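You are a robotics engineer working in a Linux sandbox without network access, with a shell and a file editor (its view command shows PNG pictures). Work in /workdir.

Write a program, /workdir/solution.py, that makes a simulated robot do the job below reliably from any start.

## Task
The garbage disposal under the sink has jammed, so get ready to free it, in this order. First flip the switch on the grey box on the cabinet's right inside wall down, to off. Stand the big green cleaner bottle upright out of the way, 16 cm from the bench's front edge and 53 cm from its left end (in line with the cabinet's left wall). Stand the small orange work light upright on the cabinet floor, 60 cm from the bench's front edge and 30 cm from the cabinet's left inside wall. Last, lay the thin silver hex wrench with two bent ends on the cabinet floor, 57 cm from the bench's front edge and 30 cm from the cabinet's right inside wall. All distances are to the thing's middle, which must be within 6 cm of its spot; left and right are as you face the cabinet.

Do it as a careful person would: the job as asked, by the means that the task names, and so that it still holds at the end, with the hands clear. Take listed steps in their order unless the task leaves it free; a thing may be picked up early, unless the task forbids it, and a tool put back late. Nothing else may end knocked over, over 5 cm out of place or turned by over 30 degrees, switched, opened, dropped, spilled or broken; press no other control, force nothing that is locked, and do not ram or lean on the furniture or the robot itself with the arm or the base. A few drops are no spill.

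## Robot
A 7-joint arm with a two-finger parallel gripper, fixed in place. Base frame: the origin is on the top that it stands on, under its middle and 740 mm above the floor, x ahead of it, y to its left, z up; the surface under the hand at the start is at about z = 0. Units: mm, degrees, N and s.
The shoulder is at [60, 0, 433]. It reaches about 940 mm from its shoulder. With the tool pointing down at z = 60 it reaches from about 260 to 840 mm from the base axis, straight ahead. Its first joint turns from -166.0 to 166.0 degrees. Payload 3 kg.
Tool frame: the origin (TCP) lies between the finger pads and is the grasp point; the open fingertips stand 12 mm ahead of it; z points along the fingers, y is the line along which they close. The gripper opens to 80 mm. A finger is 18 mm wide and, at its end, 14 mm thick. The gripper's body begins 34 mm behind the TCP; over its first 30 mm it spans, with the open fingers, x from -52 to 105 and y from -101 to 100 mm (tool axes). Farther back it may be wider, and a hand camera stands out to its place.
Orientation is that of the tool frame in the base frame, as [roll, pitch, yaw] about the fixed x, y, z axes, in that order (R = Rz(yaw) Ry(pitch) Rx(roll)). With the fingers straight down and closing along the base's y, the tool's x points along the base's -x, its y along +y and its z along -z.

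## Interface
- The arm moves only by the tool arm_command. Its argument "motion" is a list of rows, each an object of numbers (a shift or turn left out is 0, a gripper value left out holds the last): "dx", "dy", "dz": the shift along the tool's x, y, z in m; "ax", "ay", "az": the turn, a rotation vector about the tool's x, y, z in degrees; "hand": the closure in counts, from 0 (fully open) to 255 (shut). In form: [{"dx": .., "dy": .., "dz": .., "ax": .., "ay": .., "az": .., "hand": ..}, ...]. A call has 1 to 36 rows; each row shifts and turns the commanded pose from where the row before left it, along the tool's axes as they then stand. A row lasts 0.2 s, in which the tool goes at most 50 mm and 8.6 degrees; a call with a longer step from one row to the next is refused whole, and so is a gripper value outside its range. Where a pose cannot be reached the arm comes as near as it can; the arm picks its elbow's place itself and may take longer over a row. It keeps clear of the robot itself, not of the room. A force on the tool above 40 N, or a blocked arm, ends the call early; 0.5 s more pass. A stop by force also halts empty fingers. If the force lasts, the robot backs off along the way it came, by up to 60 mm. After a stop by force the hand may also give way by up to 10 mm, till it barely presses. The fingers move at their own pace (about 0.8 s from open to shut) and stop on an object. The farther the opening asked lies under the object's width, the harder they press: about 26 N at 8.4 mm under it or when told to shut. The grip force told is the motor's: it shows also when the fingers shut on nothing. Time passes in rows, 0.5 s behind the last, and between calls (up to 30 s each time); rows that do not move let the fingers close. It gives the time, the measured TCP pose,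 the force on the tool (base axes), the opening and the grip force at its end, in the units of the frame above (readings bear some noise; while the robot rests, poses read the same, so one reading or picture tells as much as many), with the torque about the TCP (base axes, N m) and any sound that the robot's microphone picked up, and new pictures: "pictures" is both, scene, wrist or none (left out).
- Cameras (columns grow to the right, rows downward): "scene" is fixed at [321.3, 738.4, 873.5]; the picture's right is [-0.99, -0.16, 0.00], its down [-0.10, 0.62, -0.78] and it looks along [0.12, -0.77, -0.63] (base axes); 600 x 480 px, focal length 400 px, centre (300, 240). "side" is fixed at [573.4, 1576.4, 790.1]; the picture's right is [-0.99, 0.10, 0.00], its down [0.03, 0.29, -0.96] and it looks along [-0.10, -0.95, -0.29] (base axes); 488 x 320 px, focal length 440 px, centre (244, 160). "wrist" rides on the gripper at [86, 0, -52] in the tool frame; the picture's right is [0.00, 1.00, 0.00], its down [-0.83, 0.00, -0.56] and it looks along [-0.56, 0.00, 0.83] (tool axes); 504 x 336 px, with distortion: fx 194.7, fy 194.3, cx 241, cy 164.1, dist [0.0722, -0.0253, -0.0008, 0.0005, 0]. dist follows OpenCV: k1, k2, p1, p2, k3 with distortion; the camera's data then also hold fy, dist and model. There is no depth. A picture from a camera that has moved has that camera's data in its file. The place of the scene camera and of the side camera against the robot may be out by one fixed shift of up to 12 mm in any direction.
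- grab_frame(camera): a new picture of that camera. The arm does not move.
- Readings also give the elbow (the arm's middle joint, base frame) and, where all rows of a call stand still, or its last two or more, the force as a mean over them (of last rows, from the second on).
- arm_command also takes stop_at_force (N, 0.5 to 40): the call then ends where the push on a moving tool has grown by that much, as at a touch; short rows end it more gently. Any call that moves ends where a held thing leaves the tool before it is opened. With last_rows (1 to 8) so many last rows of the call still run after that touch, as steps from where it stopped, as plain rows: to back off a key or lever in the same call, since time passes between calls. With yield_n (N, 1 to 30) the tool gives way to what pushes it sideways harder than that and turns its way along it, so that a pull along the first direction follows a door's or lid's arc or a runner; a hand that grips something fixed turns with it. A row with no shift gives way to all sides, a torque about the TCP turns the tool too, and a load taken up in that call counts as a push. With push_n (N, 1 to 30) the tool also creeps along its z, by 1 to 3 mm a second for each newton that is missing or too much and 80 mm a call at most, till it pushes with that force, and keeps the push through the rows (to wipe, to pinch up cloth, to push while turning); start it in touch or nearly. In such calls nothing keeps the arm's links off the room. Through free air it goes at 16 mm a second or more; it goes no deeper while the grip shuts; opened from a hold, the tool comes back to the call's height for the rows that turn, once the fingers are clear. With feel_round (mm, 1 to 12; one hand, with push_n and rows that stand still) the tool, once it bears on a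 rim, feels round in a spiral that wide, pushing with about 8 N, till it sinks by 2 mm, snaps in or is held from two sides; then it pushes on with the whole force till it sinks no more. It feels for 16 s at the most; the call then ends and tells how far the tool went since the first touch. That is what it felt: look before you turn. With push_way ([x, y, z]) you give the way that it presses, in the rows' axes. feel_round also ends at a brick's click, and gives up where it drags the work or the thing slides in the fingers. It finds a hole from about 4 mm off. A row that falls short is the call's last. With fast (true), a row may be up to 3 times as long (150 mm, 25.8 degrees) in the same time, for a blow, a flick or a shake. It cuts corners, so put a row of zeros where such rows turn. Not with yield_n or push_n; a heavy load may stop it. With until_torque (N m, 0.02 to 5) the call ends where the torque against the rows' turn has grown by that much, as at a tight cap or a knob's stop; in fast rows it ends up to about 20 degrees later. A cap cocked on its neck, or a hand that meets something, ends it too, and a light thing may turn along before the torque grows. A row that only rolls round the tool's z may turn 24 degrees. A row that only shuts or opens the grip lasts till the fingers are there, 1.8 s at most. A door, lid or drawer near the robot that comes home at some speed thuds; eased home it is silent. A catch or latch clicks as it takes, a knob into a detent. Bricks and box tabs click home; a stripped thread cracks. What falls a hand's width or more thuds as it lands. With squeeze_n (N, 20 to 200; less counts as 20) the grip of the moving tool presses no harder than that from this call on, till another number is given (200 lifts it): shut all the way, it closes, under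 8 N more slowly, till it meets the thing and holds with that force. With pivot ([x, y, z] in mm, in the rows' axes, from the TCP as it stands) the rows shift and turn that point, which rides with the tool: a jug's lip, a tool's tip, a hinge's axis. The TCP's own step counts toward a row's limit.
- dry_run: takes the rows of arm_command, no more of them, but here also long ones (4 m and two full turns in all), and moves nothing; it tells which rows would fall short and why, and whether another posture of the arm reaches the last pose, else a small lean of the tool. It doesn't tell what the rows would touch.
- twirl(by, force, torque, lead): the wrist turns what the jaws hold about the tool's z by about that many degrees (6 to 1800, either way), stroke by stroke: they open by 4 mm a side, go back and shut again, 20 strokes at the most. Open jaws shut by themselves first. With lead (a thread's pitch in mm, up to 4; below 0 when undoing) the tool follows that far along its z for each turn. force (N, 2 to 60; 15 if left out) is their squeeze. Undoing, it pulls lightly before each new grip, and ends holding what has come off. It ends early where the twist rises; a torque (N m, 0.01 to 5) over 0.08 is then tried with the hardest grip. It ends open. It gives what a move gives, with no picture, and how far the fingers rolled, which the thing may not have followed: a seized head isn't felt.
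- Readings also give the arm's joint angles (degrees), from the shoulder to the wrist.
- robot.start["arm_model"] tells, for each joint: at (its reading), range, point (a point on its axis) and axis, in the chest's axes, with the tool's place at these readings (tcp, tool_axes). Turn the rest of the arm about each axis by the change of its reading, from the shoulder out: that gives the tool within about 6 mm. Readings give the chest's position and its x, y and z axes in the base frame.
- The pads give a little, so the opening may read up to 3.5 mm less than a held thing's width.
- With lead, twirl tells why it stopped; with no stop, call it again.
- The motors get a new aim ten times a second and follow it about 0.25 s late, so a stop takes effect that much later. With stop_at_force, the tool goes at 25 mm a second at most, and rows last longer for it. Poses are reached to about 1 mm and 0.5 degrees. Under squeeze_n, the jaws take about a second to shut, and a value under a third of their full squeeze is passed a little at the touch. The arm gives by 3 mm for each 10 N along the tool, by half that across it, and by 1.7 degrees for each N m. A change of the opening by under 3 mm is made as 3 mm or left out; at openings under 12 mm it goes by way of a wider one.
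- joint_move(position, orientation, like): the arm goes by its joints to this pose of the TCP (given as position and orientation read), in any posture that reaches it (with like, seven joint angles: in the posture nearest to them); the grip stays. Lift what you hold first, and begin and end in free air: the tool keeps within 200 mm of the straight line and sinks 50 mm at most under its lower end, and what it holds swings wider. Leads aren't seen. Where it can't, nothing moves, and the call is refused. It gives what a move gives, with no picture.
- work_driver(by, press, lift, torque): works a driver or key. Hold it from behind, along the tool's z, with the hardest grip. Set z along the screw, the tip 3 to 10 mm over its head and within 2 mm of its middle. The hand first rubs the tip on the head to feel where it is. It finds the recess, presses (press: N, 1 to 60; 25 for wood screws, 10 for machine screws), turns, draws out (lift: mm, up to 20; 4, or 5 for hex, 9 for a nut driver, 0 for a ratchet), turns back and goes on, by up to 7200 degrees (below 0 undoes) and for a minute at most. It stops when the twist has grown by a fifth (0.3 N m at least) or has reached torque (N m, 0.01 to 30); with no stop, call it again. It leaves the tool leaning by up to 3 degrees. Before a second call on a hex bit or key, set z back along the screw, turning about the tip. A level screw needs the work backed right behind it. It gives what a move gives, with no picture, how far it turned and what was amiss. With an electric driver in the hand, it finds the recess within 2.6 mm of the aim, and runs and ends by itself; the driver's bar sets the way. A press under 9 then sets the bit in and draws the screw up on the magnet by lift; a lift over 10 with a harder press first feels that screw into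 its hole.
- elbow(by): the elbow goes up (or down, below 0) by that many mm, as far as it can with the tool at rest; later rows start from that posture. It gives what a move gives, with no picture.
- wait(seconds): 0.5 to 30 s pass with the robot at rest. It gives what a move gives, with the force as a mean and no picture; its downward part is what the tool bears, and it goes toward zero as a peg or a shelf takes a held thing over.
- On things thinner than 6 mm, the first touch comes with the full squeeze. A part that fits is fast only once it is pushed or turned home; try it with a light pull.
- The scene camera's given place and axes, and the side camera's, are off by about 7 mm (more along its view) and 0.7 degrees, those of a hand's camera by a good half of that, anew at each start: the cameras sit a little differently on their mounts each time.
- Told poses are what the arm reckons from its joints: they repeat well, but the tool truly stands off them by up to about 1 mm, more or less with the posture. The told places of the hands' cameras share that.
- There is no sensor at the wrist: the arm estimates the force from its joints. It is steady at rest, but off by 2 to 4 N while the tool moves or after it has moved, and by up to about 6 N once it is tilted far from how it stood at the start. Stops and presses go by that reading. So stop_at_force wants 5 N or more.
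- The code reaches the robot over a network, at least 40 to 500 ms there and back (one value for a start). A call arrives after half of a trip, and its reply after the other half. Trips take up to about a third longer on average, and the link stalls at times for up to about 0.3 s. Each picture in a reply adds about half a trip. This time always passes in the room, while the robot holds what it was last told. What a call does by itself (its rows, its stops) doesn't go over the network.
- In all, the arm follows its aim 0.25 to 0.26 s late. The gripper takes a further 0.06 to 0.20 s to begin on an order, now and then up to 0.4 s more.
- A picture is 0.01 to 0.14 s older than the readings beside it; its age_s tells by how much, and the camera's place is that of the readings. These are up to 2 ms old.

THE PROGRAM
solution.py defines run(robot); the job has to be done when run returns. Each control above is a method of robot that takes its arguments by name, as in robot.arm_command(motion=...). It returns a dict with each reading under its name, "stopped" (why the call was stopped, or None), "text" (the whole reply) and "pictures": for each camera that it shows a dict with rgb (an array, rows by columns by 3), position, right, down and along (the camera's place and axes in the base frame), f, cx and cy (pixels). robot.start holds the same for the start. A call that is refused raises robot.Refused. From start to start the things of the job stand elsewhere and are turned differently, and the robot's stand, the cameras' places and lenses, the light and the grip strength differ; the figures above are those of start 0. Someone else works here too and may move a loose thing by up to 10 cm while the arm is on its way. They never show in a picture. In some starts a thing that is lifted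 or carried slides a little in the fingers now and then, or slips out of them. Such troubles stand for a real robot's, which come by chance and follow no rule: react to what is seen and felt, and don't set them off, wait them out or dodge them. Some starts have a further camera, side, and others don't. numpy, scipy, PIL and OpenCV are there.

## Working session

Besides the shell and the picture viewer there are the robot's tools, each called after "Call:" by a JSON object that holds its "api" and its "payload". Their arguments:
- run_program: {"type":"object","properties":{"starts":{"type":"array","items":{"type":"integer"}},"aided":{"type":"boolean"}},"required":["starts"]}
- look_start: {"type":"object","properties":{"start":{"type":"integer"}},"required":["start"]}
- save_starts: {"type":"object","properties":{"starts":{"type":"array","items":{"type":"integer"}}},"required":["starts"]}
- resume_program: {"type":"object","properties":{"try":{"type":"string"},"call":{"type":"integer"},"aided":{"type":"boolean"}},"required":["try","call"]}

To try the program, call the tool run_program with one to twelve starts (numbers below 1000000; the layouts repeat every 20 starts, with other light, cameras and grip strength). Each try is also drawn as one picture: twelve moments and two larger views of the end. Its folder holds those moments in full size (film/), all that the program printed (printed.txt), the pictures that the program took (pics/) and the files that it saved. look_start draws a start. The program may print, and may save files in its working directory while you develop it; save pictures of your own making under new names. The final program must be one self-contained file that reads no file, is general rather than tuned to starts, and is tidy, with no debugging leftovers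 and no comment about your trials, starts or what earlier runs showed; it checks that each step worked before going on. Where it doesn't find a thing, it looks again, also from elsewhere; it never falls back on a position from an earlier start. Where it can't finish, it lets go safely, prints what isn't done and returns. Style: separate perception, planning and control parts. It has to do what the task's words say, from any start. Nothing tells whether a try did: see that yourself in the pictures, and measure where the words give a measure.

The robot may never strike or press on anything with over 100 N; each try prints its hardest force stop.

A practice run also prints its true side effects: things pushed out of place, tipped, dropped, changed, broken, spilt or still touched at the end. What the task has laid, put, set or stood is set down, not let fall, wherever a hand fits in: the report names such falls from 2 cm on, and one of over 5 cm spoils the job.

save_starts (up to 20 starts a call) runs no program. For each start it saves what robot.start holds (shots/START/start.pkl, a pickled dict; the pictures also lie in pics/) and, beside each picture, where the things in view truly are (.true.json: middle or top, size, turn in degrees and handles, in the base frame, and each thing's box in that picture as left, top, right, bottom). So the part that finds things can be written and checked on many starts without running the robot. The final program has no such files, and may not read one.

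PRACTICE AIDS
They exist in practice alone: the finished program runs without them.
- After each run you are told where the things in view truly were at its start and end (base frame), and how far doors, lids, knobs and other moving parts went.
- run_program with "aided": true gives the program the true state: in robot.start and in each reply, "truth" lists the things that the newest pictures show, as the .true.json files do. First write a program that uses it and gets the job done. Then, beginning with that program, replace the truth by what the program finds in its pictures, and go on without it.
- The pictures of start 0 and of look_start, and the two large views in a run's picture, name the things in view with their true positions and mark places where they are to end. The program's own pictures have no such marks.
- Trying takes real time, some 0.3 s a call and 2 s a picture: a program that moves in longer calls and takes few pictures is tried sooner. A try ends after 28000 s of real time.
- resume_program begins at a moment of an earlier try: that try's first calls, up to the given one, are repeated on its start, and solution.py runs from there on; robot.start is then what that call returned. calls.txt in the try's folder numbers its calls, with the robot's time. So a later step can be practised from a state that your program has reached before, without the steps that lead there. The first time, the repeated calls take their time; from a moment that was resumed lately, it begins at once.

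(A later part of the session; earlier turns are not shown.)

View /workdir/viz/a.png

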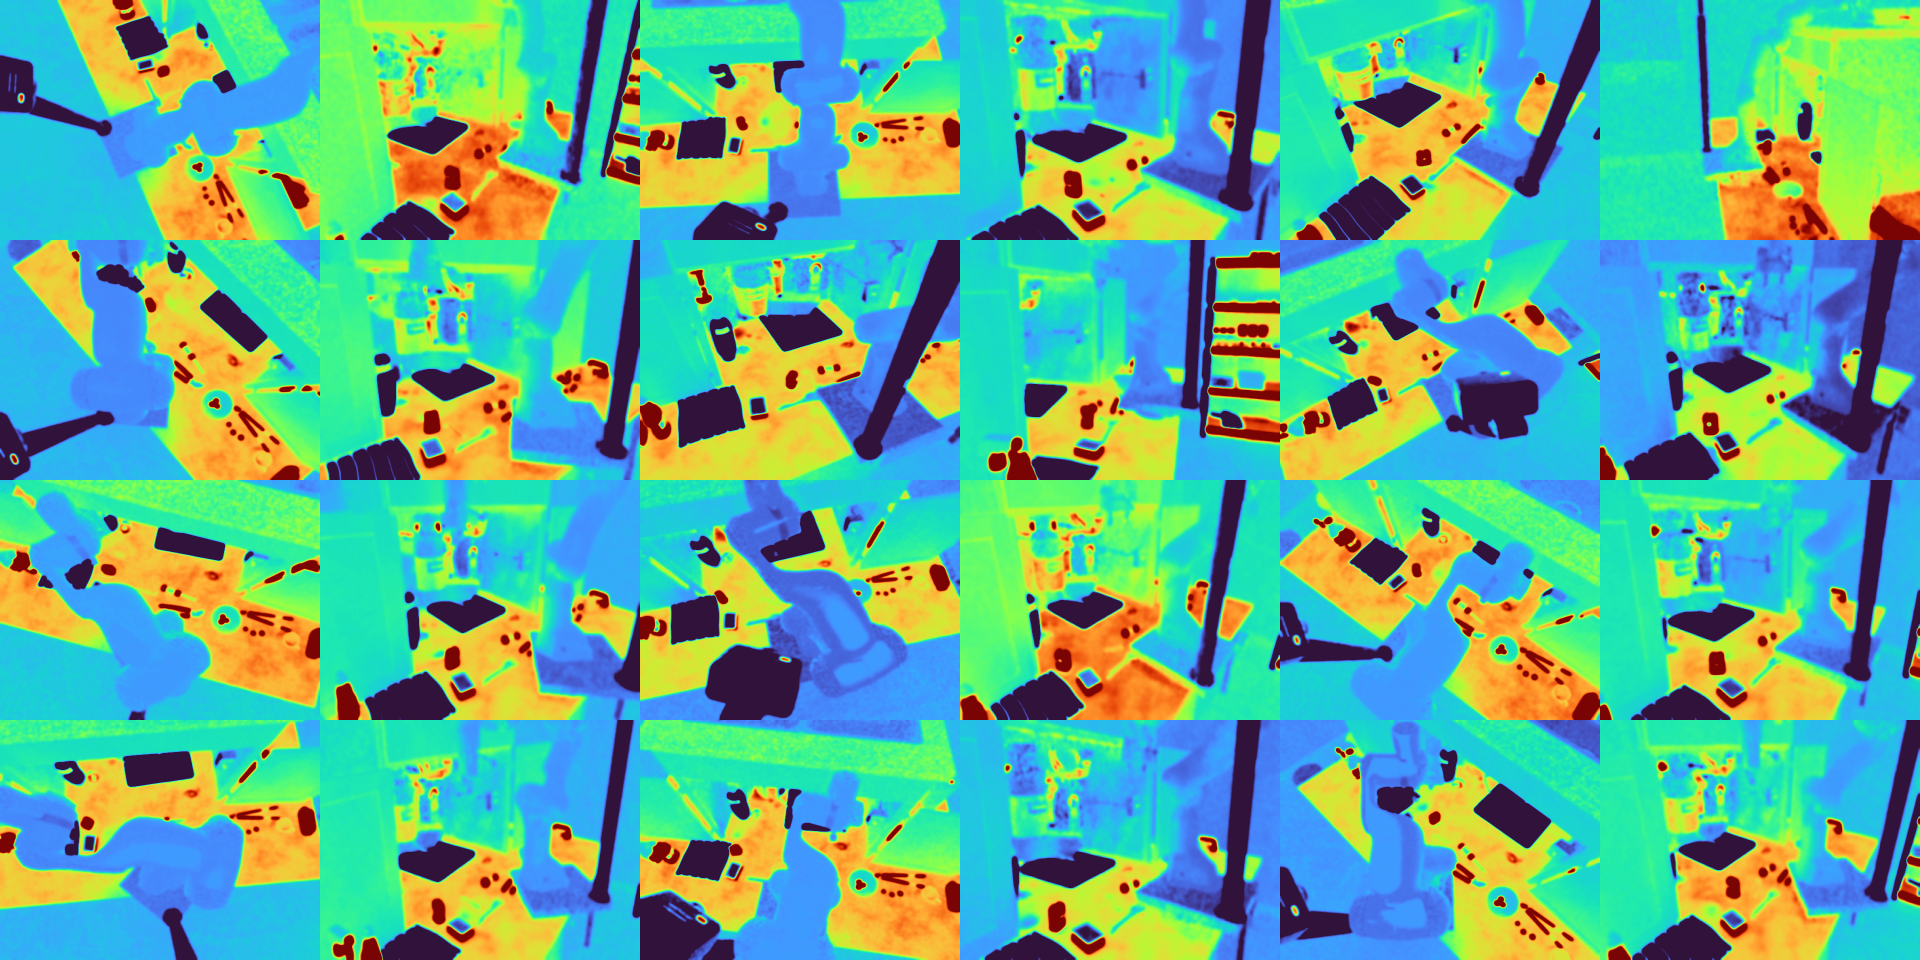

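```bash
cd /workdir && ls -la . src dev && cat src/10_model.py src/20_percept.py
```

```text
.:
total 76
drwxr-xr-x  9 agent agent  4096 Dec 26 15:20 .
drwxr-xr-x 22 root  root   4096 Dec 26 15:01 ..
drwxr-xr-x  3 agent agent  4096 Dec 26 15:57 dev
drwxr-xr-x  2 agent agent  4096 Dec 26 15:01 pics
drwxr-xr-x 23 agent agent  4096 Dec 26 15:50 runs
drwxr-xr-x 22 agent agent  4096 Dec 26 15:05 shots
-rw-r--r--  1 agent agent 36907 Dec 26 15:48 solution.py
drwxr-xr-x  2 agent agent  4096 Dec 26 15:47 src
drwxr-xr-x  3 agent agent  4096 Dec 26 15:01 start0
drwxr-xr-x  2 agent agent  4096 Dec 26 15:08 viz

dev:
total 120
drwxr-xr-x 3 agent agent 4096 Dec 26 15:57 .
drwxr-xr-x 9 agent agent 4096 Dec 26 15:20 ..
drwxr-xr-x 2 agent agent 4096 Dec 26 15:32 __pycache__
-rw-r--r-- 1 agent agent 5034 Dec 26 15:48 aided.py
-rw-r--r-- 1 agent agent  953 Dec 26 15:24 diag.py
-rw-r--r-- 1 agent agent 2926 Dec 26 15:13 ex.py
-rw-r--r-- 1 agent agent 1673 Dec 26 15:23 fake.py
-rw-r--r-- 1 agent agent 1983 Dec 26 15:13 kin.py
-rw-r--r-- 1 agent agent 4600 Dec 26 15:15 lib.py
-rw-r--r-- 1 agent agent 1419 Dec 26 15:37 logw.py
-rw-r--r-- 1 agent agent  172 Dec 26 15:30 mk_aided.sh
-rw-r--r-- 1 agent agent  719 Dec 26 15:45 p1.py
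-rw-r--r-- 1 agent agent  676 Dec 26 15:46 p2.py
-rw-r--r-- 1 agent agent 1155 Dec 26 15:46 p3.py
-rw-r--r-- 1 agent agent  578 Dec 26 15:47 p4.py
-rw-r--r-- 1 agent agent  717 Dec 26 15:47 p5.py
-rw-r--r-- 1 agent agent  383 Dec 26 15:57 p6.py
-rw-r--r-- 1 agent agent 1162 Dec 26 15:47 pp.py
-rw-r--r-- 1 agent agent  559 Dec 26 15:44 sheet.py
-rw-r--r-- 1 agent agent  612 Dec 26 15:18 t1.py
-rw-r--r-- 1 agent agent 1004 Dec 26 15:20 t2.py
-rw-r--r-- 1 agent agent  797 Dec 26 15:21 t3.py
-rw-r--r-- 1 agent agent  793 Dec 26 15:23 t4.py
-rw-r--r-- 1 agent agent 1161 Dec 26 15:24 t5.py
-rw-r--r-- 1 agent agent 2414 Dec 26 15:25 t6.py
-rw-r--r-- 1 agent agent 2562 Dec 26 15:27 t7.py
-rw-r--r-- 1 agent agent  516 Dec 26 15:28 t8.py
-rw-r--r-- 1 agent agent  709 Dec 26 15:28 t9.py

src:
total 52
drwxr-xr-x 2 agent agent 4096 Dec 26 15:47 .
drwxr-xr-x 9 agent agent 4096 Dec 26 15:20 ..
-rw-r--r-- 1 agent agent 9788 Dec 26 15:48 10_model.py
-rw-r--r-- 1 agent agent 6167 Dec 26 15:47 20_percept.py
-rw-r--r-- 1 agent agent 6781 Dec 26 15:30 30_kin.py
-rw-r--r-- 1 agent agent 9942 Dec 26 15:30 40_plan.py
-rw-r--r-- 1 agent agent 3897 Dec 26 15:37 50_ctrl.py
import itertools
from collections import namedtuple
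from functools import cached_property

import cv2
import numpy as np
from scipy import ndimage
from scipy.optimize import minimize
from scipy.sparse import coo_matrix
from scipy.sparse.csgraph import dijkstra
from scipy.spatial.transform import Rotation

# =============================================================================
# Model: sizes of the furniture, the things and the robot (mm, degrees)
# =============================================================================
# Cabinet frame: origin on the bench's front edge, in line with the cabinet's
# middle; u runs into the cabinet, v to the left, z up from the bench top.

BENCH_HALF_WIDTH = 970
BENCH_DEPTH = 1100
WALL_V = 440                    # inside walls
STILE_V = 419                   # inner edges of the face frame
FRAME_U = (520, 539)            # front and back of the face frame
OPENING_TOP = 575
COUNTER_TOP = 763


def mirrored(low, high):
    """A box on the left and its twin on the right."""
    return [(low, high), ((low[0], -high[1], low[2]), (high[0], -low[1], high[2]))]


CARCASS = np.array(
    mirrored((520, WALL_V, 0), (BENCH_DEPTH, 458, 725))                      # side walls
    + mirrored((FRAME_U[0], STILE_V, 0), (FRAME_U[1], 458, 725))             # stiles
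    + mirrored((478, 451, 15), (500, 905, 590))                              # open doors
    + [((501, -451, 592), (520, 451, 712)),                                  # false drawer
       ((520, -458, OPENING_TOP), (539, 458, 725)),                          # top rail
       ((493, -480, 725), (615, 480, COUNTER_TOP)),                          # counter front
       ((605, -420, 562), (1010, 355, 580)),                                 # sink bottom
       ((605, -420, 562), (620, 355, COUNTER_TOP)),                          # sink front
       ((615, -45, 562), (1000, -22, COUNTER_TOP)),                          # sink divider
       ((615, 345, 562), (1000, 480, COUNTER_TOP)),                          # left of the sink
       ((615, -480, 562), (1000, -408, COUNTER_TOP)),                        # right of the sink
       ((1000, -480, 0), (BENCH_DEPTH, 480, COUNTER_TOP))], float)           # back
SWITCH_BOX = np.array([(599, -WALL_V, 243), (645, -354, 357)], float)
SWITCH_PIVOT = np.array([600.0, -389.0, 300.0])
DISPOSAL = (800, 165, 88, 226, 565)                   # cylinders: u, v, radius, bottom, top
KEEP_OUT = np.array([((850, -WALL_V, 0), (1000, WALL_V, 562)),               # plumbing and stores
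                     ((740, -WALL_V, 0), (850, 70, 562)),
                     ((880, -300, COUNTER_TOP), (BENCH_DEPTH, 200, 1100)),   # taps
                     ((230, 630, 0), (480, BENCH_HALF_WIDTH, 285)),          # the bench's wings
                     ((230, -BENCH_HALF_WIDTH, 0), (480, -330, 110))], float)
CLUTTER_HEIGHT = 33             # hand tools and sponges lying about

BOTTLE_PROFILE = np.array([(0, 36), (20, 43), (60, 49), (110, 52), (160, 51), (200, 47),
                           (220, 43), (240, 35), (252, 26), (258, 19)], float)   # height, radius
CAP_RADIUS, CAP_BOTTOM, CAP_TOP = 21.5, 260.0, 280.0
LIGHT_FOOT = (30.0, 25.0, 10.0)                       # half length, half width, top
LIGHT_BODY = (23.0, 15.0, 82.0)
LIGHT_TOP = 87.0
WRENCH_OUTLINE = np.array([(-55, -27), (-55, -6), (-49, 0), (49, 0), (55, 6), (55, 27)], float)
WRENCH_THICKNESS = 6.0

# spot: where it is to go; body: upright cylinders (radius, bottom, top) round its middle;
# grip_height: of the TCP; opening: of the jaws on the way in; widths: that a good grip reads.
Thing = namedtuple("Thing", "name spot body grip_height opening widths")
Place = namedtuple("Place", "u v yaw")

BOTTLE = Thing("cleaner bottle", (160.0, BENCH_HALF_WIDTH - 530.0),
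               ((47, 0, 45), (52, 45, 235), (24, 235, CAP_TOP)), 270.0, 72.0, (33, 47))
LIGHT = Thing("work light", (600.0, WALL_V - 300.0),
              ((39, 0, 10), (28, 10, LIGHT_TOP)), 64.0, 80.0, (25, 50))
WRENCH = Thing("hex wrench", (570.0, -WALL_V + 300.0),
               ((62, 0, WRENCH_THICKNESS),), 13.5, 36.0, (2, 9))

# The arm: modified Denavit-Hartenberg rows (a, d, alpha) and how its readings map onto them.
ARM_DH = [(0, 333, 0), (0, 0, -90), (0, 316, 90), (82.5, 0, 90), (-82.5, 384, -90), (0, 0, 90),
          (88, 0, 90)]
ARM_FOOT = (60.0, 0.0, 100.0)
JOINT_SIGN = np.array([1, 1, 1, -1, 1, -1, 1.0])
JOINT_OFFSET = np.array([0, 0, 0, 0, 0, 180, 45.0])
JOINT_LOW = np.array([-158, -80, -158, 14, -158, -28, -203.0])      # kept inside the hard limits
JOINT_HIGH = np.array([158, 80, 158, 170, 158, 173, 113.0])
TOOL_LENGTH = 207.0
FINGERTIP = 12.0
STAND_PLATE = np.array([(-195, -135, 70), (155, 212, 100)], float)  # base frame
STAND_POLE = (-155, 163, 30, 100, 1400)
ARM_COLUMN = (60, 0, 72, 100, 440)
HAND_CAMERA = np.array([86.0, 0.0, -52.0])                          # tool frame
HAND_CAMERA_AXIS = np.array([-0.562, 0.0, 0.827])
PAD_EDGES = np.array([((7.0, 1.0, 11.1), (7.0, 8.0, 11.1)),         # y counts from the pad's face
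                      ((8.8, 9.25, 8.5), (8.8, 9.25, -5.5)),
                      ((8.0, 8.05, -6.0), (-8.0, 8.05, -6.0)),
                      ((-8.8, 7.5, -5.8), (-8.8, 1.0, -5.8))])

# Spheres (x, y, z, radius) that cover the links, by link; the hand's are in the tool frame.
HAND, FINGERS = 7, 8
LINK_SPHERES = {
    0: [(0, -75, 0, 60)],
    1: [(0, 0, 75, 60), (0, -120, 0, 60), (0, -170, 0, 60)],
    2: [(0, 0, -60, 57), (0, 0, -105, 60), (80, 60, 0, 57), (80, 20, 0, 57), (40, 30, -30, 57)],
    3: [(0, 0, 20, 57), (0, 0, 60, 57), (-80, 95, 0, 60), (-80, 60, 0, 57), (-40, 30, 30, 57)],
    4: [(0, 0, -220, 60), (0, 40, -180, 50), (0, 70, -140, 40), (0, 82, -100, 38),
        (0, 88, -55, 40), (0, 50, 0, 55), (0, 80, 0, 52)],
    5: [(0, 0, 0, 55), (45, 5, 0, 52), (88, 38, 0, 52), (88, -10, 0, 50)],
    6: [(0, 0, 70, 48), (35, 35, 82, 32), (52, 52, 85, 24)],
    HAND: [(0, y, z, 21) for y in (-80, -48, -16, 16, 48, 80) for z in (-55, -80)]
          + [(x, y, -44, 10) for x in (-10, 10) for y in (-91, 91)]
          + [(-38, 60, -62, 14), (-38, 45, -92, 14)]                # cable
          + [(87, 0, -55, 21), (58, 0, -78, 13)],                   # camera and bracket
}
FINGER_SPHERES = [(7, 4, 9), (9, -10, 11), (13, -24, 13)]           # beyond the pad, z, radius


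# =============================================================================
# Geometry
# =============================================================================

def make_pose(position, rotation=np.eye(3)):
    pose = np.eye(4)
    pose[:3, :3] = rotation
    pose[:3, 3] = position
    return pose


def turn_z(degrees):
    c, s = np.cos(np.radians(degrees)), np.sin(np.radians(degrees))
    return np.array([[c, -s, 0], [s, c, 0], [0, 0, 1.0]])


def planar_pose(x, y, yaw):
    return make_pose((x, y, 0), turn_z(yaw))


def transform(pose, points):
    return np.asarray(points, float) @ pose[:3, :3].T + pose[:3, 3]


def tool_rotation(heading, dip=90.0, roll=0.0):
    """Fingers point along `heading`, `dip` below level; at roll 0 they close level, camera below."""
    h, d = np.radians(heading), np.radians(dip)
    z = np.array([np.cos(h) * np.cos(d), np.sin(h) * np.cos(d), -np.sin(d)])
    y = np.array([-np.sin(h), np.cos(h), 0.0])
    return np.stack([np.cross(y, z), y, z], axis=1) @ turn_z(roll)


def shifted(pose, offset):
    return make_pose(pose[:3, 3] + offset, pose[:3, :3])


def backed_off(pose, distance):
    return shifted(pose, -distance * pose[:3, 2])


def heading_of(vector):
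    return np.degrees(np.arctan2(vector[1], vector[0]))


def wrapped(angle, period=360.0):
    return (angle + period / 2) % period - period / 2


def pose_gap(a, b):
    """Distance and angle between two poses."""
    cosine = (np.trace(a[:3, :3].T @ b[:3, :3]) - 1) / 2
    return np.linalg.norm(b[:3, 3] - a[:3, 3]), np.degrees(np.arccos(np.clip(cosine, -1, 1)))


def poses_along(waypoints, step=20.0, turn=5.0):
    """Evenly spaced poses on the straight lines through the waypoints, without the first."""
    poses = []
    for a, b in zip(waypoints[:-1], waypoints[1:]):
        distance, angle = pose_gap(a, b)
        count = int(max(1, np.ceil(distance / step), np.ceil(angle / turn)))
        twist = Rotation.from_matrix(a[:3, :3].T @ b[:3, :3]).as_rotvec()
        parts = np.arange(1, count + 1) / count
        turns = Rotation.from_rotvec(parts[:, None] * twist).as_matrix()
        poses += [make_pose(a[:3, 3] + t * (b[:3, 3] - a[:3, 3]), a[:3, :3] @ r)
                  for t, r in zip(parts, turns)]
    return poses


def box_distance(points, boxes):
    """Signed distance from each point to the nearest of some axis-aligned boxes."""
    best = np.full(points.shape[:-1], np.inf, points.dtype)
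    x, y, z = np.ascontiguousarray(np.moveaxis(points, -1, 0))
    for low, high in np.asarray(boxes, points.dtype):
        dx = np.maximum(low[0] - x, x - high[0])
        dy = np.maximum(low[1] - y, y - high[1])
        dz = np.maximum(low[2] - z, z - high[2])
        outside = np.sqrt(np.maximum(dx, 0) ** 2 + np.maximum(dy, 0) ** 2 + np.maximum(dz, 0) ** 2)
        np.minimum(best, outside + np.minimum(np.maximum(np.maximum(dx, dy), dz), 0), out=best)
    return best


def cylinder_distance(points, cylinders):
    """Signed distance from each point to the nearest of some upright cylinders."""
    best = np.full(points.shape[:-1], np.inf, points.dtype)
    for x, y, radius, bottom, top in cylinders:
        dr = np.hypot(points[..., 0] - x, points[..., 1] - y) - radius
        dz = np.maximum(bottom - points[..., 2], points[..., 2] - top)
        outside = np.hypot(np.maximum(dr, 0), np.maximum(dz, 0))
        best = np.minimum(best, outside + np.minimum(np.maximum(dr, dz), 0))
    return best


# =============================================================================
# Perception
# =============================================================================

class View:
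    """A picture and the camera that took it."""

    def __init__(self, picture, mount_error=np.eye(4)):
        self.rgb = np.asarray(picture["rgb"], np.float32)
        self.size = np.array(self.rgb.shape[1::-1])
        self.focal = np.array([picture["f"], picture.get("fy", picture["f"])])
        self.centre = np.array([picture["cx"], picture["cy"]])
        self.lens = np.array(picture.get("dist", np.zeros(5)), float)
        axes = np.column_stack([picture[axis] for axis in ("right", "down", "along")])
        self.told = make_pose(picture["position"], Rotation.from_matrix(axes).as_matrix())
        self.pose = self.told @ mount_error
        self._slopes = {}

    def pixels(self, points):
        """Where points of the camera's frame lie in the picture; NaN if far outside it."""
        depth = np.where(points[..., 2] > 5, points[..., 2], np.nan)
        x, y = points[..., 0] / depth, points[..., 1] / depth
        k1, k2, p1, p2, k3 = self.lens
        r2 = np.where(x * x + y * y < 2.6, x * x + y * y, np.nan)
        radial = 1 + r2 * (k1 + r2 * (k2 + r2 * k3))
        bent = np.stack([x * radial + 2 * p1 * x * y + p2 * (r2 + 2 * x * x),
                         y * radial + 2 * p2 * x * y + p1 * (r2 + 2 * y * y)], axis=-1)
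        return bent * self.focal + self.centre

    def project(self, points, frame):
        """Pixels of points that are given in `frame` (a pose in the base frame)."""
        return self.pixels(transform(np.linalg.inv(self.pose) @ frame, points))

    def rays(self, pixels, frame):
        """The camera's place and the directions of these pixels, in `frame`."""
        matrix = np.array([[self.focal[0], 0, self.centre[0]], [0, self.focal[1], self.centre[1]],
                           [0, 0, 1]])
        flat = cv2.undistortPoints(np.reshape(pixels, (-1, 1, 2)).astype(float), matrix, self.lens)
        camera = np.linalg.inv(frame) @ self.pose
        return camera[:3, 3], np.column_stack([flat[:, 0], np.ones(len(flat))]) @ camera[:3, :3].T

    def shows(self, pixels, margin=2):
        return ((pixels >= margin) & (pixels <= self.size - 1 - margin)).all(axis=-1)

    @cached_property
    def light(self):
        """Logarithm of the brightness."""
        return np.log(self.rgb.mean(axis=2) + 12)

    @cached_property
    def tints(self):
        """Logarithms of the three colours, smoothed, so that differences ignore shade."""
        return np.log(cv2.GaussianBlur(self.rgb, (0, 0), 0.7) + 8).transpose(2, 0, 1)

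    @cached_property
    def warmth(self):
        return self.tints[0] - self.tints[2]

    def slopes(self, layer, blur):
        """Gradient of one of the layers above, as a picture with two channels."""
        if (layer, blur) not in self._slopes:
            smooth = cv2.GaussianBlur(getattr(self, layer), (0, 0), blur)
            self._slopes[layer, blur] = blur * np.dstack(np.gradient(smooth)[::-1])
        return self._slopes[layer, blur]


def sample(image, pixels):
    """Values of a picture at pixels given as (rows, columns, 2); zero outside it."""
    pixels = np.nan_to_num(pixels, nan=-9.0).astype(np.float32)
    return cv2.remap(image, pixels[..., 0], pixels[..., 1], cv2.INTER_LINEAR)


def poses_from(shifts, turns):
    """A batch of poses from shifts and rotation vectors."""
    poses = np.tile(np.eye(4), (len(shifts), 1, 1))
    poses[:, :3, :3] = Rotation.from_rotvec(turns, degrees=True).as_matrix()
    poses[:, :3, 3] = shifts
    return poses


def planar_poses(rows):
    """A batch of poses from rows of x, y, yaw."""
    return poses_from(rows * (1, 1, 0), rows * (0, 0, 1))


def split_edges(edges, length):
    """Cuts line segments, given as (count, 2, 3), into pieces of at most this length."""
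    pieces = []
    for a, b in np.asarray(edges, float):
        points = np.linspace(a, b, int(np.linalg.norm(b - a) / length) + 2)
        pieces += zip(points[:-1], points[1:])
    return np.reshape(pieces, (-1, 2, 3))


def edge_steps(view, layer, blur, poses, edges):
    """By how much the layer rises across each edge, to its right, for a batch of object poses.

    The poses are in the camera's frame. Edges outside the picture give zero.
    """
    points = edges.reshape(-1, 3) @ poses[:, :3, :3].transpose(0, 2, 1) + poses[:, None, :3, 3]
    ends = np.nan_to_num(view.pixels(points), nan=-9.0).astype(np.float32)
    start, along = ends[:, ::2], ends[:, 1::2] - ends[:, ::2]
    slope = sum(sample(view.slopes(layer, blur), start + np.float32(t) * along)
                for t in (0.1, 0.3, 0.5, 0.7, 0.9)) / 5
    across = slope[..., 1] * along[..., 0] - slope[..., 0] * along[..., 1]
    inside = view.shows(start, 0) & view.shows(start + along, 0)
    return 3 * inside * across / (np.linalg.norm(along, axis=-1) + 0.1)


def saturated(steps, typical):
    return steps / np.hypot(steps, typical)


def search(score, start, spread, blurs, count=500, first=None):
    """Maximises score(candidates, blur) by ever finer random trials round the best so far."""
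    random = np.random.default_rng(1)
    spread = np.asarray(spread, float)
    trials = start + spread * random.uniform(-1, 1, (first or 3 * count, len(spread)))
    for round_number, blur in enumerate(blurs):
        values = score(trials, blur)
        order = np.argsort(-values)
        elite = trials[order[:count // 20]]
        best = elite[0], values[order[0]]
        parents, a, b = elite[random.integers(len(elite), size=(3, count))]
        trials = (parents + (a - b) * random.uniform(0, 0.7, (count, 1))
                  + 0.15 * 0.7 ** round_number * spread * random.normal(size=parents.shape))
        trials[:len(elite)] = elite
    return best


COARSE_TO_FINE = (2.5, 2.5, 1.5, 1.5, 1.5) + (0.8,) * 7


def pad_edges(opening):
    """Outline of the two dark finger pads in the tool frame, the pad to the left of each edge."""
    edges = split_edges(PAD_EDGES, 7.0) + (0, opening / 2, 0)
    return np.concatenate([edges, edges[:, ::-1] * (1, -1, 1)])
```

```bash
cd /workdir && cat src/30_kin.py src/40_plan.py src/50_ctrl.py
```

```text
# =============================================================================
# Planning: kinematics, clearance and paths
# =============================================================================

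def link_frames(joints):
    """Frames of the seven links and the tool, in the base frame, for a batch of postures."""
    angles = np.radians(np.atleast_2d(joints) * JOINT_SIGN + JOINT_OFFSET)
    cos, sin = np.cos(angles), np.sin(angles)
    frames = np.empty((len(angles), 8, 4, 4))
    current = make_pose(ARM_FOOT)
    for i, (a, d, alpha) in enumerate(ARM_DH):
        ca, sa = np.cos(np.radians(alpha)), np.sin(np.radians(alpha))
        step = np.tile([[0, 0, 0, a], [0, 0, -sa, -sa * d], [0, 0, ca, ca * d], [0, 0, 0, 1]],
                       (len(angles), 1, 1))
        step[:, :3, 0] = np.stack([cos[:, i], sin[:, i] * ca, sin[:, i] * sa], axis=1)
        step[:, :3, 1] = np.stack([-sin[:, i], cos[:, i] * ca, cos[:, i] * sa], axis=1)
        frames[:, i] = current = current @ step
    frames[:, 7] = current @ make_pose((0, 0, TOOL_LENGTH), turn_z(135))
    return frames


LEVER = 300.0                   # mm of shift that weigh as much as a radian of turn


def jacobians(frames):
    """How the tool moves with each joint: one row for each joint."""
    axes = frames[:, :7, :3, 2] * JOINT_SIGN[:, None]
    arms = (frames[:, 7:, :3, 3] - frames[:, :7, :3, 3]) / LEVER
    return np.concatenate([np.cross(axes, arms), axes], axis=2)


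def swivel_directions(joints):
    """Unit joint motions that swing the elbow and leave the tool where it is."""
    return np.linalg.svd(jacobians(link_frames(joints)))[0][:, :, -1]


def solve_postures(targets, seeds, iterations, bounded=True):
    """Least-norm inverse kinematics, as the arm does it. Gives the postures and which arrived."""
    joints = np.array(seeds, float, ndmin=2)
    for i in range(iterations + 1):
        frames = link_frames(joints)
        tool = frames[:, 7]
        twist = Rotation.from_matrix(targets[..., :3, :3] @ tool[:, :3, :3].transpose(0, 2, 1))
        error = np.hstack([(targets[..., :3, 3] - tool[:, :3, 3]) / LEVER, twist.as_rotvec()])
        arrived = np.abs(error).max(axis=1) < 2e-3
        if i == iterations or arrived.all():
            return joints, arrived
        jacobian = jacobians(frames)
        gram = jacobian.transpose(0, 2, 1) @ jacobian + 2e-4 * np.eye(6)
        step = np.degrees(jacobian @ np.linalg.solve(gram, error[..., None]))[..., 0]
        joints += step * np.minimum(1, 25 / (np.abs(step).max(axis=1, keepdims=True) + 1e-9))
        if bounded:
            joints = np.clip(joints, JOINT_LOW, JOINT_HIGH)


def robot_spheres(joints, opening):
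    """Centres (base frame), radii and link numbers of the covering spheres."""
    frames = link_frames(joints)
    fingers = [(0, side * (opening / 2 + y), z, r) for y, z, r in FINGER_SPHERES for side in (-1, 1)]
    centres, radii, links = [], [], []
    for link, spheres in {**LINK_SPHERES, FINGERS: fingers}.items():
        spheres, frame = np.array(spheres, float), frames[:, min(link, HAND)]
        centres.append(spheres[:, :3] @ frame[:, :3, :3].transpose(0, 2, 1) + frame[:, None, :3, 3])
        radii += list(spheres[:, 3])
        links += [link] * len(spheres)
    return np.concatenate(centres, axis=1), np.array(radii), np.array(links)


class Space:
    """What the robot has to keep clear of, for a given place of the cabinet."""

    def __init__(self, cabinet):
        self.cabinet = cabinet                  # pose of the cabinet frame in the base frame
        self.places = {}                        # thing: where it was last seen or put

    @property
    def shoulder(self):
        return transform(np.linalg.inv(self.cabinet), ARM_FOOT)[:2]

    def obstacles(self, ignore):
        """Boxes and upright cylinders in the cabinet frame: furniture, the stand's pole, things."""
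        boxes = [*CARCASS, *KEEP_OUT] + ([] if ignore == "switch" else [SWITCH_BOX])
        pole = transform(np.linalg.inv(self.cabinet), (*STAND_POLE[:2], 0))
        cylinders = [DISPOSAL, (*pole[:2], *STAND_POLE[2:])]
        for thing, place in self.places.items():
            if thing != ignore:
                cylinders += [(place.u, place.v, *part) for part in thing.body]
        return boxes, cylinders

    def room_for(self, thing, points, lift):
        """Level gap round a thing that is carried over these points, `lift` above the bench."""
        boxes, cylinders = self.obstacles(thing)
        widest = max(part[0] for part in thing.body)
        room = box_distance(transform(self.cabinet, points) + (0, 0, STAND_PLATE[:, 2].mean()),
                            [STAND_PLATE]) - widest
        for radius, bottom, top in thing.body:
            low, high = lift + bottom - 10, lift + top + 10
            walls = [((*a[:2], -1e4), (*b[:2], 1e4)) for a, b in boxes if a[2] < high and b[2] > low]
            posts = [(*c[:3], -1e4, 1e4) for c in cylinders if c[3] < high and c[4] > low]
            room = np.minimum.reduce([room, box_distance(points, walls) - radius,
                                      cylinder_distance(points, posts) - radius])
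        return room

    def gaps(self, joints, opening, touching=None):
        """Gap of each covering sphere. While `touching` a thing, the fingers may go down to the bench."""
        centres, radii, links = robot_spheres(joints, opening)
        local = transform(np.linalg.inv(self.cabinet), centres).astype(np.float32)
        boxes, cylinders = self.obstacles(touching)
        gap = np.minimum(box_distance(local, boxes), cylinder_distance(local, cylinders))
        raised = links < (FINGERS if touching else FINGERS + 1)
        gap[:, raised] = np.minimum(gap[:, raised], local[:, raised, 2] - CLUTTER_HEIGHT)
        outer = links >= 4
        gap[:, outer] = np.minimum.reduce([gap[:, outer],
                                           box_distance(centres[:, outer], [STAND_PLATE]),
                                           cylinder_distance(centres[:, outer], [ARM_COLUMN])])
        gap -= radii + np.where(links < HAND, 10, 0)            # the links' places are less sure
        wrist = (links >= 5) | ((links == 4) & (np.cumsum(links == 4) > 4))
        return np.column_stack([gap, self._own_gap(centres, radii, wrist, links <= 1) - 10,
                                self._own_gap(centres, radii, links == HAND, links == 4) + 10])

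    def clearance(self, joints, opening, touching=None):
        return self.gaps(joints, opening, touching).min(axis=1)

    @staticmethod
    def _own_gap(centres, radii, first, second):
        apart = np.linalg.norm(centres[:, first, None] - centres[:, None, second], axis=-1)
        return (apart - radii[first, None] - radii[second]).min(axis=(1, 2))


class Trouble(Exception):
    """A step could not be done as planned."""


# A stop on a route: the TCP stands `back` mm short of the point, along the fingers. On the way to a
# `loose` stop the hand may turn about the vertical and the elbow may swing.
Stop = namedtuple("Stop", "point back loose", defaults=(0.0, False))
Step = namedtuple("Step", "pose joints swivel stop")


class Planner:
    """Chooses how the arm follows a route, and joint paths from one posture to another."""

    SWEEP = np.radians([650, 650, 500, 550, 250, 250, 110])     # rough mm moved for each degree
    BEAM = 150

    def __init__(self, space):
        self.space = space
        self.random = np.random.default_rng(0)

    def postures(self, pose, near, count=40):
        """Different postures that put the tool at this pose."""
        seeds = self.random.uniform(JOINT_LOW + 15, JOINT_HIGH - 15, (5 * count, 7))
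        seeds[:, 0] *= 0.7
        seeds[0] = near
        found, arrived = solve_postures(self.space.cabinet @ pose, seeds, 30)
        kept = []
        for joints in found[arrived]:
            if len(kept) < count and all(np.abs(joints - other).max() > 10 for other in kept):
                kept.append(joints)
        return kept

    def begin(self, turns, route, joints, opening, touching=None):
        """Best steps along a route, with any of the (rotation, penalty) `turns` and any posture."""
        starts, rotations, costs = [], [], []
        for rotation, penalty in turns:
            pose = backed_off(make_pose(route[0].point, rotation), route[0].back)
            for posture in self.postures(pose, joints):
                if self.space.clearance(posture, opening)[0] > 6:
                    starts.append(posture)
                    rotations.append(rotation)
                    costs.append(penalty + np.linalg.norm((posture - joints) * self.SWEEP) / 60)
        return self._search(starts, rotations, costs, route, opening, touching) if starts else None

    def proceed(self, pose, route, joints, opening, touching=None):
        """Best steps along a route from the present pose and posture."""
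        steps = self._search([joints], [pose[:3, :3]], [0.0], [Stop(pose[:3, 3])] + list(route),
                             opening, touching)
        return steps and [step._replace(stop=step.stop - 1) for step in steps[1:]]

    def _search(self, joints, rotations, costs, route, opening, touching):
        """Beam search over the hand's heading and the elbow's swing; None if all ways fail."""
        joints, rotations, costs = np.array(joints), np.array(rotations), np.array(costs, float)
        least = min(2.0, self.space.clearance(joints, opening, touching).max() - 3)
        layers = []
        for index, (point, back, loose) in self._stations(route):
            moves = list(itertools.product((0, -6, 6), (0, -12, 12))) if loose else [(0, 0)]
            turn, swivel = np.repeat(moves, len(joints), axis=0).T
            parent = np.tile(np.arange(len(joints)), len(moves))
            seeds = joints[parent] + swivel[:, None] * swivel_directions(joints)[parent]
            poses = np.tile(np.eye(4), (len(parent), 1, 1))
            poses[:, :3, :3] = np.concatenate([turn_z(angle) @ rotations for angle, _ in moves])
            poses[:, :3, 3] = point - back * poses[:, :3, 2]
            moved, arrived = solve_postures(self.space.cabinet @ poses, seeds, 4, bounded=False)
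            spare = np.minimum(moved - JOINT_LOW, JOINT_HIGH - moved).min(axis=1)
            jump = np.abs(moved - seeds).max(axis=1)
            gap = self.space.clearance(moved, opening, touching)
            total = (costs[parent] + 0.1 * np.abs(turn) + 0.6 * np.abs(swivel)
                     + np.maximum(35 - gap, 0) ** 2 / 20 + 2 * np.maximum(6 - spare, 0)
                     + np.maximum(jump - 8, 0))
            kept = np.flatnonzero(arrived & (spare > -3) & (jump < 18) & (gap > least))
            if not len(kept):
                return None
            kept = kept[np.argsort(total[kept])]
            distinct = np.unique(np.round(moved[kept] / 12), axis=0, return_index=True)[1]
            kept = kept[np.sort(distinct)][:self.BEAM]
            joints, rotations, costs = moved[kept], poses[kept, :3, :3], total[kept]
            layers.append((parent[kept], poses[kept], joints, swivel[kept] != 0, index))
        steps, best = [], 0
        for parent, poses, joints, swivel, index in reversed(layers):
            steps.append(Step(poses[best], joints[best], swivel[best], index))
            best = parent[best]
        return steps[::-1]

    @staticmethod
    def _stations(route, spacing=25.0):
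        """Evenly spaced stops along a route, each with the number of the stop that it leads to."""
        yield 0, Stop(np.array(route[0].point, float), route[0].back)
        for index, (a, b) in enumerate(zip(route[:-1], route[1:]), start=1):
            start, end = np.array([*a.point, a.back]), np.array([*b.point, b.back])
            count = max(1, int(np.ceil(np.linalg.norm(end - start) / spacing)))
            for row in np.linspace(start, end, count + 1)[1:]:
                yield index, Stop(row[:3], row[3], b.loose)

    def way_for(self, thing, start, lift, least=14.0):
        """Points (u, v) that take a lifted thing to its spot with room round it; None if no way."""
        us, vs = np.arange(40, 900, 10.0), np.arange(-520, 700, 10.0)
        points = np.stack(np.meshgrid(us, vs, [0.0], indexing="ij"), axis=-1).reshape(-1, 3)
        room = self.space.room_for(thing, points, lift)
        toll = 1 + (np.maximum(55 - room, 0) / 20) ** 2 + 50 * np.maximum(least - room, 0)
        number = np.arange(len(points)).reshape(len(us), len(vs))
        links = []
        for du, dv in ((0, 1), (1, 0), (1, 1), (1, -1), (1, 2), (2, 1), (1, -2), (2, -1)):
            a = number[:len(us) - du, max(-dv, 0):len(vs) - max(dv, 0)].ravel()
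            b = a + du * len(vs) + dv
            links.append((a, b, np.hypot(du, dv) * (toll[a] + toll[b])))
        a, b, weight = map(np.concatenate, zip(*links))
        first, last = (np.linalg.norm(points[:, :2] - end, axis=1).argmin()
                       for end in (start, thing.spot))
        onward = dijkstra(coo_matrix((weight, (a, b)), shape=(len(points),) * 2), directed=False,
                          indices=last, return_predecessors=True)[1]
        chain = [first]
        while chain[-1] != last:
            chain.append(onward[chain[-1]])
        if room[chain].min() < min(least, room[first], room[last]) - 3:
            return None
        corners = cv2.approxPolyDP(points[chain, None, :2].astype(np.float32), 5.0, False)
        return [*corners[1:-1, 0], thing.spot]

    def joint_path(self, start, goal, opening):
        """Postures to go through, as far from everything as can be managed; None if no way."""
        ends = np.array([start, goal])
        end_gaps = self.space.gaps(ends, opening)
        for margin, tries in ((40, 250), (25, 400), (14, 600)):
            def free_part(a, b):
                count = int(np.linalg.norm((b - a) * self.SWEEP) / 20) + 1
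                line = a + (b - a) * np.arange(1, count + 1)[:, None] / count
                from_ends = np.linalg.norm((line[:, None] - ends) * self.SWEEP, axis=2)
                needed = np.minimum(margin, (end_gaps - 2 + 0.08 * from_ends[..., None]).min(axis=1))
                blocked = np.flatnonzero((self.space.gaps(line, opening) < needed).any(axis=1))
                return (line, True) if not len(blocked) else (line[:blocked[0]], False)

            path = self._connect(start, goal, free_part, tries)
            if path is not None:
                return self._shorten(path, free_part)
        return None

    def _connect(self, start, goal, free_part, tries):
        """Grows a random tree from either end until the two meet."""
        if free_part(start, goal)[1]:
            return [start, goal]
        trees = [([start], [None]), ([goal], [None])]

        def grow(tree, target, reach):
            nodes, parents = tree
            distances = np.linalg.norm((np.array(nodes) - target) * self.SWEEP, axis=1)
            parent = int(distances.argmin())
            share = min(1.0, reach / max(distances[parent], 1e-6))
            line, whole = free_part(nodes[parent], nodes[parent] + share * (target - nodes[parent]))
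            stops = line[::-1][::6][::-1] if whole else line[:-1][::-1][::6][::-1]
            for node in stops:
                nodes.append(node)
                parents.append(parent)
                parent = len(nodes) - 1
            return len(stops) > 0, whole and share == 1.0

        def branch(tree):
            nodes, parents = tree
            chain, index = [], len(nodes) - 1
            while index is not None:
                chain.append(nodes[index])
                index = parents[index]
            return chain

        for attempt in range(tries):
            first, second = trees[attempt % 2], trees[1 - attempt % 2]
            middle = start + self.random.uniform() * (goal - start)
            target = np.clip(middle + self.random.normal(size=7) * self.random.uniform(15, 70),
                             JOINT_LOW, JOINT_HIGH)
            if grow(first, target, 400)[0] and grow(second, first[0][-1], np.inf)[1]:
                return branch(trees[0])[::-1] + branch(trees[1])[1:]
        return None

    def _shorten(self, path, free_part):
        for _ in range(3):
            short, index = [path[0]], 0
            while index < len(path) - 1:
                index = next((far for far in range(len(path) - 1, index + 1, -1)
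                              if free_part(path[index], path[far])[1]), index + 1)
                short.append(path[index])
            path = [a + t * (b - a) for a, b in zip(short[:-1], short[1:])
                    for t in (0, 1 / 3, 2 / 3)] + [short[-1]]
            path = path[::-1]
        return short


# =============================================================================
# Control
# =============================================================================

class Arm:
    """Moves the robot. Poses are given in the cabinet frame."""

    def __init__(self, robot, space):
        self.robot, self.space = robot, space
        self.reading = robot.start
        self.aim = self._measured()             # the commanded pose, base frame

    def _measured(self):
        turn = Rotation.from_euler("xyz", self.reading["orientation"], degrees=True)
        return make_pose(self.reading["position"], turn.as_matrix())

    def _note(self, reading, aim):
        self.reading = reading
        distance, angle = pose_gap(aim, self._measured())
        on_aim = not reading["stopped"] and distance < 10 and angle < 4
        self.aim = aim if on_aim else self._measured()
        return on_aim

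    @property
    def pose(self):
        return np.linalg.inv(self.space.cabinet) @ self.aim

    @property
    def joints(self):
        return np.array(self.reading["joint angles"], float)

    @property
    def opening(self):
        return self.reading["gripper_width"]

    def follow(self, waypoints, step=30.0, **options):
        """Goes through the waypoints in straight lines. Tells whether it got to the last."""
        poses = poses_along([self.aim] + [self.space.cabinet @ pose for pose in waypoints],
                            step=step, turn=step / 5)
        for first in range(0, len(poses), 36):
            part, rows = poses[first:first + 36], []
            for before, after in zip([self.aim] + part, part):
                change = np.linalg.inv(before) @ after
                twist = Rotation.from_matrix(change[:3, :3]).as_rotvec(degrees=True)
                rows.append(dict(zip(("dx", "dy", "dz", "ax", "ay", "az"),
                                     map(float, [*change[:3, 3] / 1000, *twist]))))
            if not self._note(self.robot.arm_command(motion=rows, **options), part[-1]):
                return False
        return True

    def hop(self, joints):
        """Goes to a nearby posture. Tells whether it arrived."""
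        frames = link_frames(joints)[0]
        aim = frames[HAND]
        angles = Rotation.from_matrix(aim[:3, :3]).as_euler("xyz", degrees=True)
        try:
            reading = self.robot.joint_move(position=aim[:3, 3].tolist(), orientation=angles.tolist(),
                                            like=joints.tolist())
        except self.robot.Refused:
            return False
        return (self._note(reading, aim)
                and np.abs(link_frames(self.joints)[0] - frames)[:, :3, 3].max() < 30)

    def swing(self, path):
        """Goes through the postures of a joint path in short hops. Tells whether it arrived."""
        for before, after in zip(path[:-1], path[1:]):
            hops = int(np.abs((after - before) / [25, 25, 30, 25, 50, 40, 70]).max()) + 1
            if not all(map(self.hop, np.linspace(before, after, hops + 1)[1:])):
                return False
        return True

    def perform(self, steps, step=15.0, **options):
        """Takes planned steps. Tells whether it got to the last."""
        for swivel, group in itertools.groupby(steps, key=lambda planned: planned.swivel):
            group = list(group)
            if swivel:
                done = all(self.hop(planned.joints) for planned in group)
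            else:
                done = self.follow([planned.pose for planned in group], step, **options)
            if not done:
                return False
        return True

    def set_opening(self, width):
        counts = int(round(255 * (1 - np.clip(width / 80, 0, 1))))
        self._note(self.robot.arm_command(motion=[{"hand": counts}]), self.aim)

    def picture(self, camera):
        return self.robot.grab_frame(camera=camera)["pictures"][camera]
```

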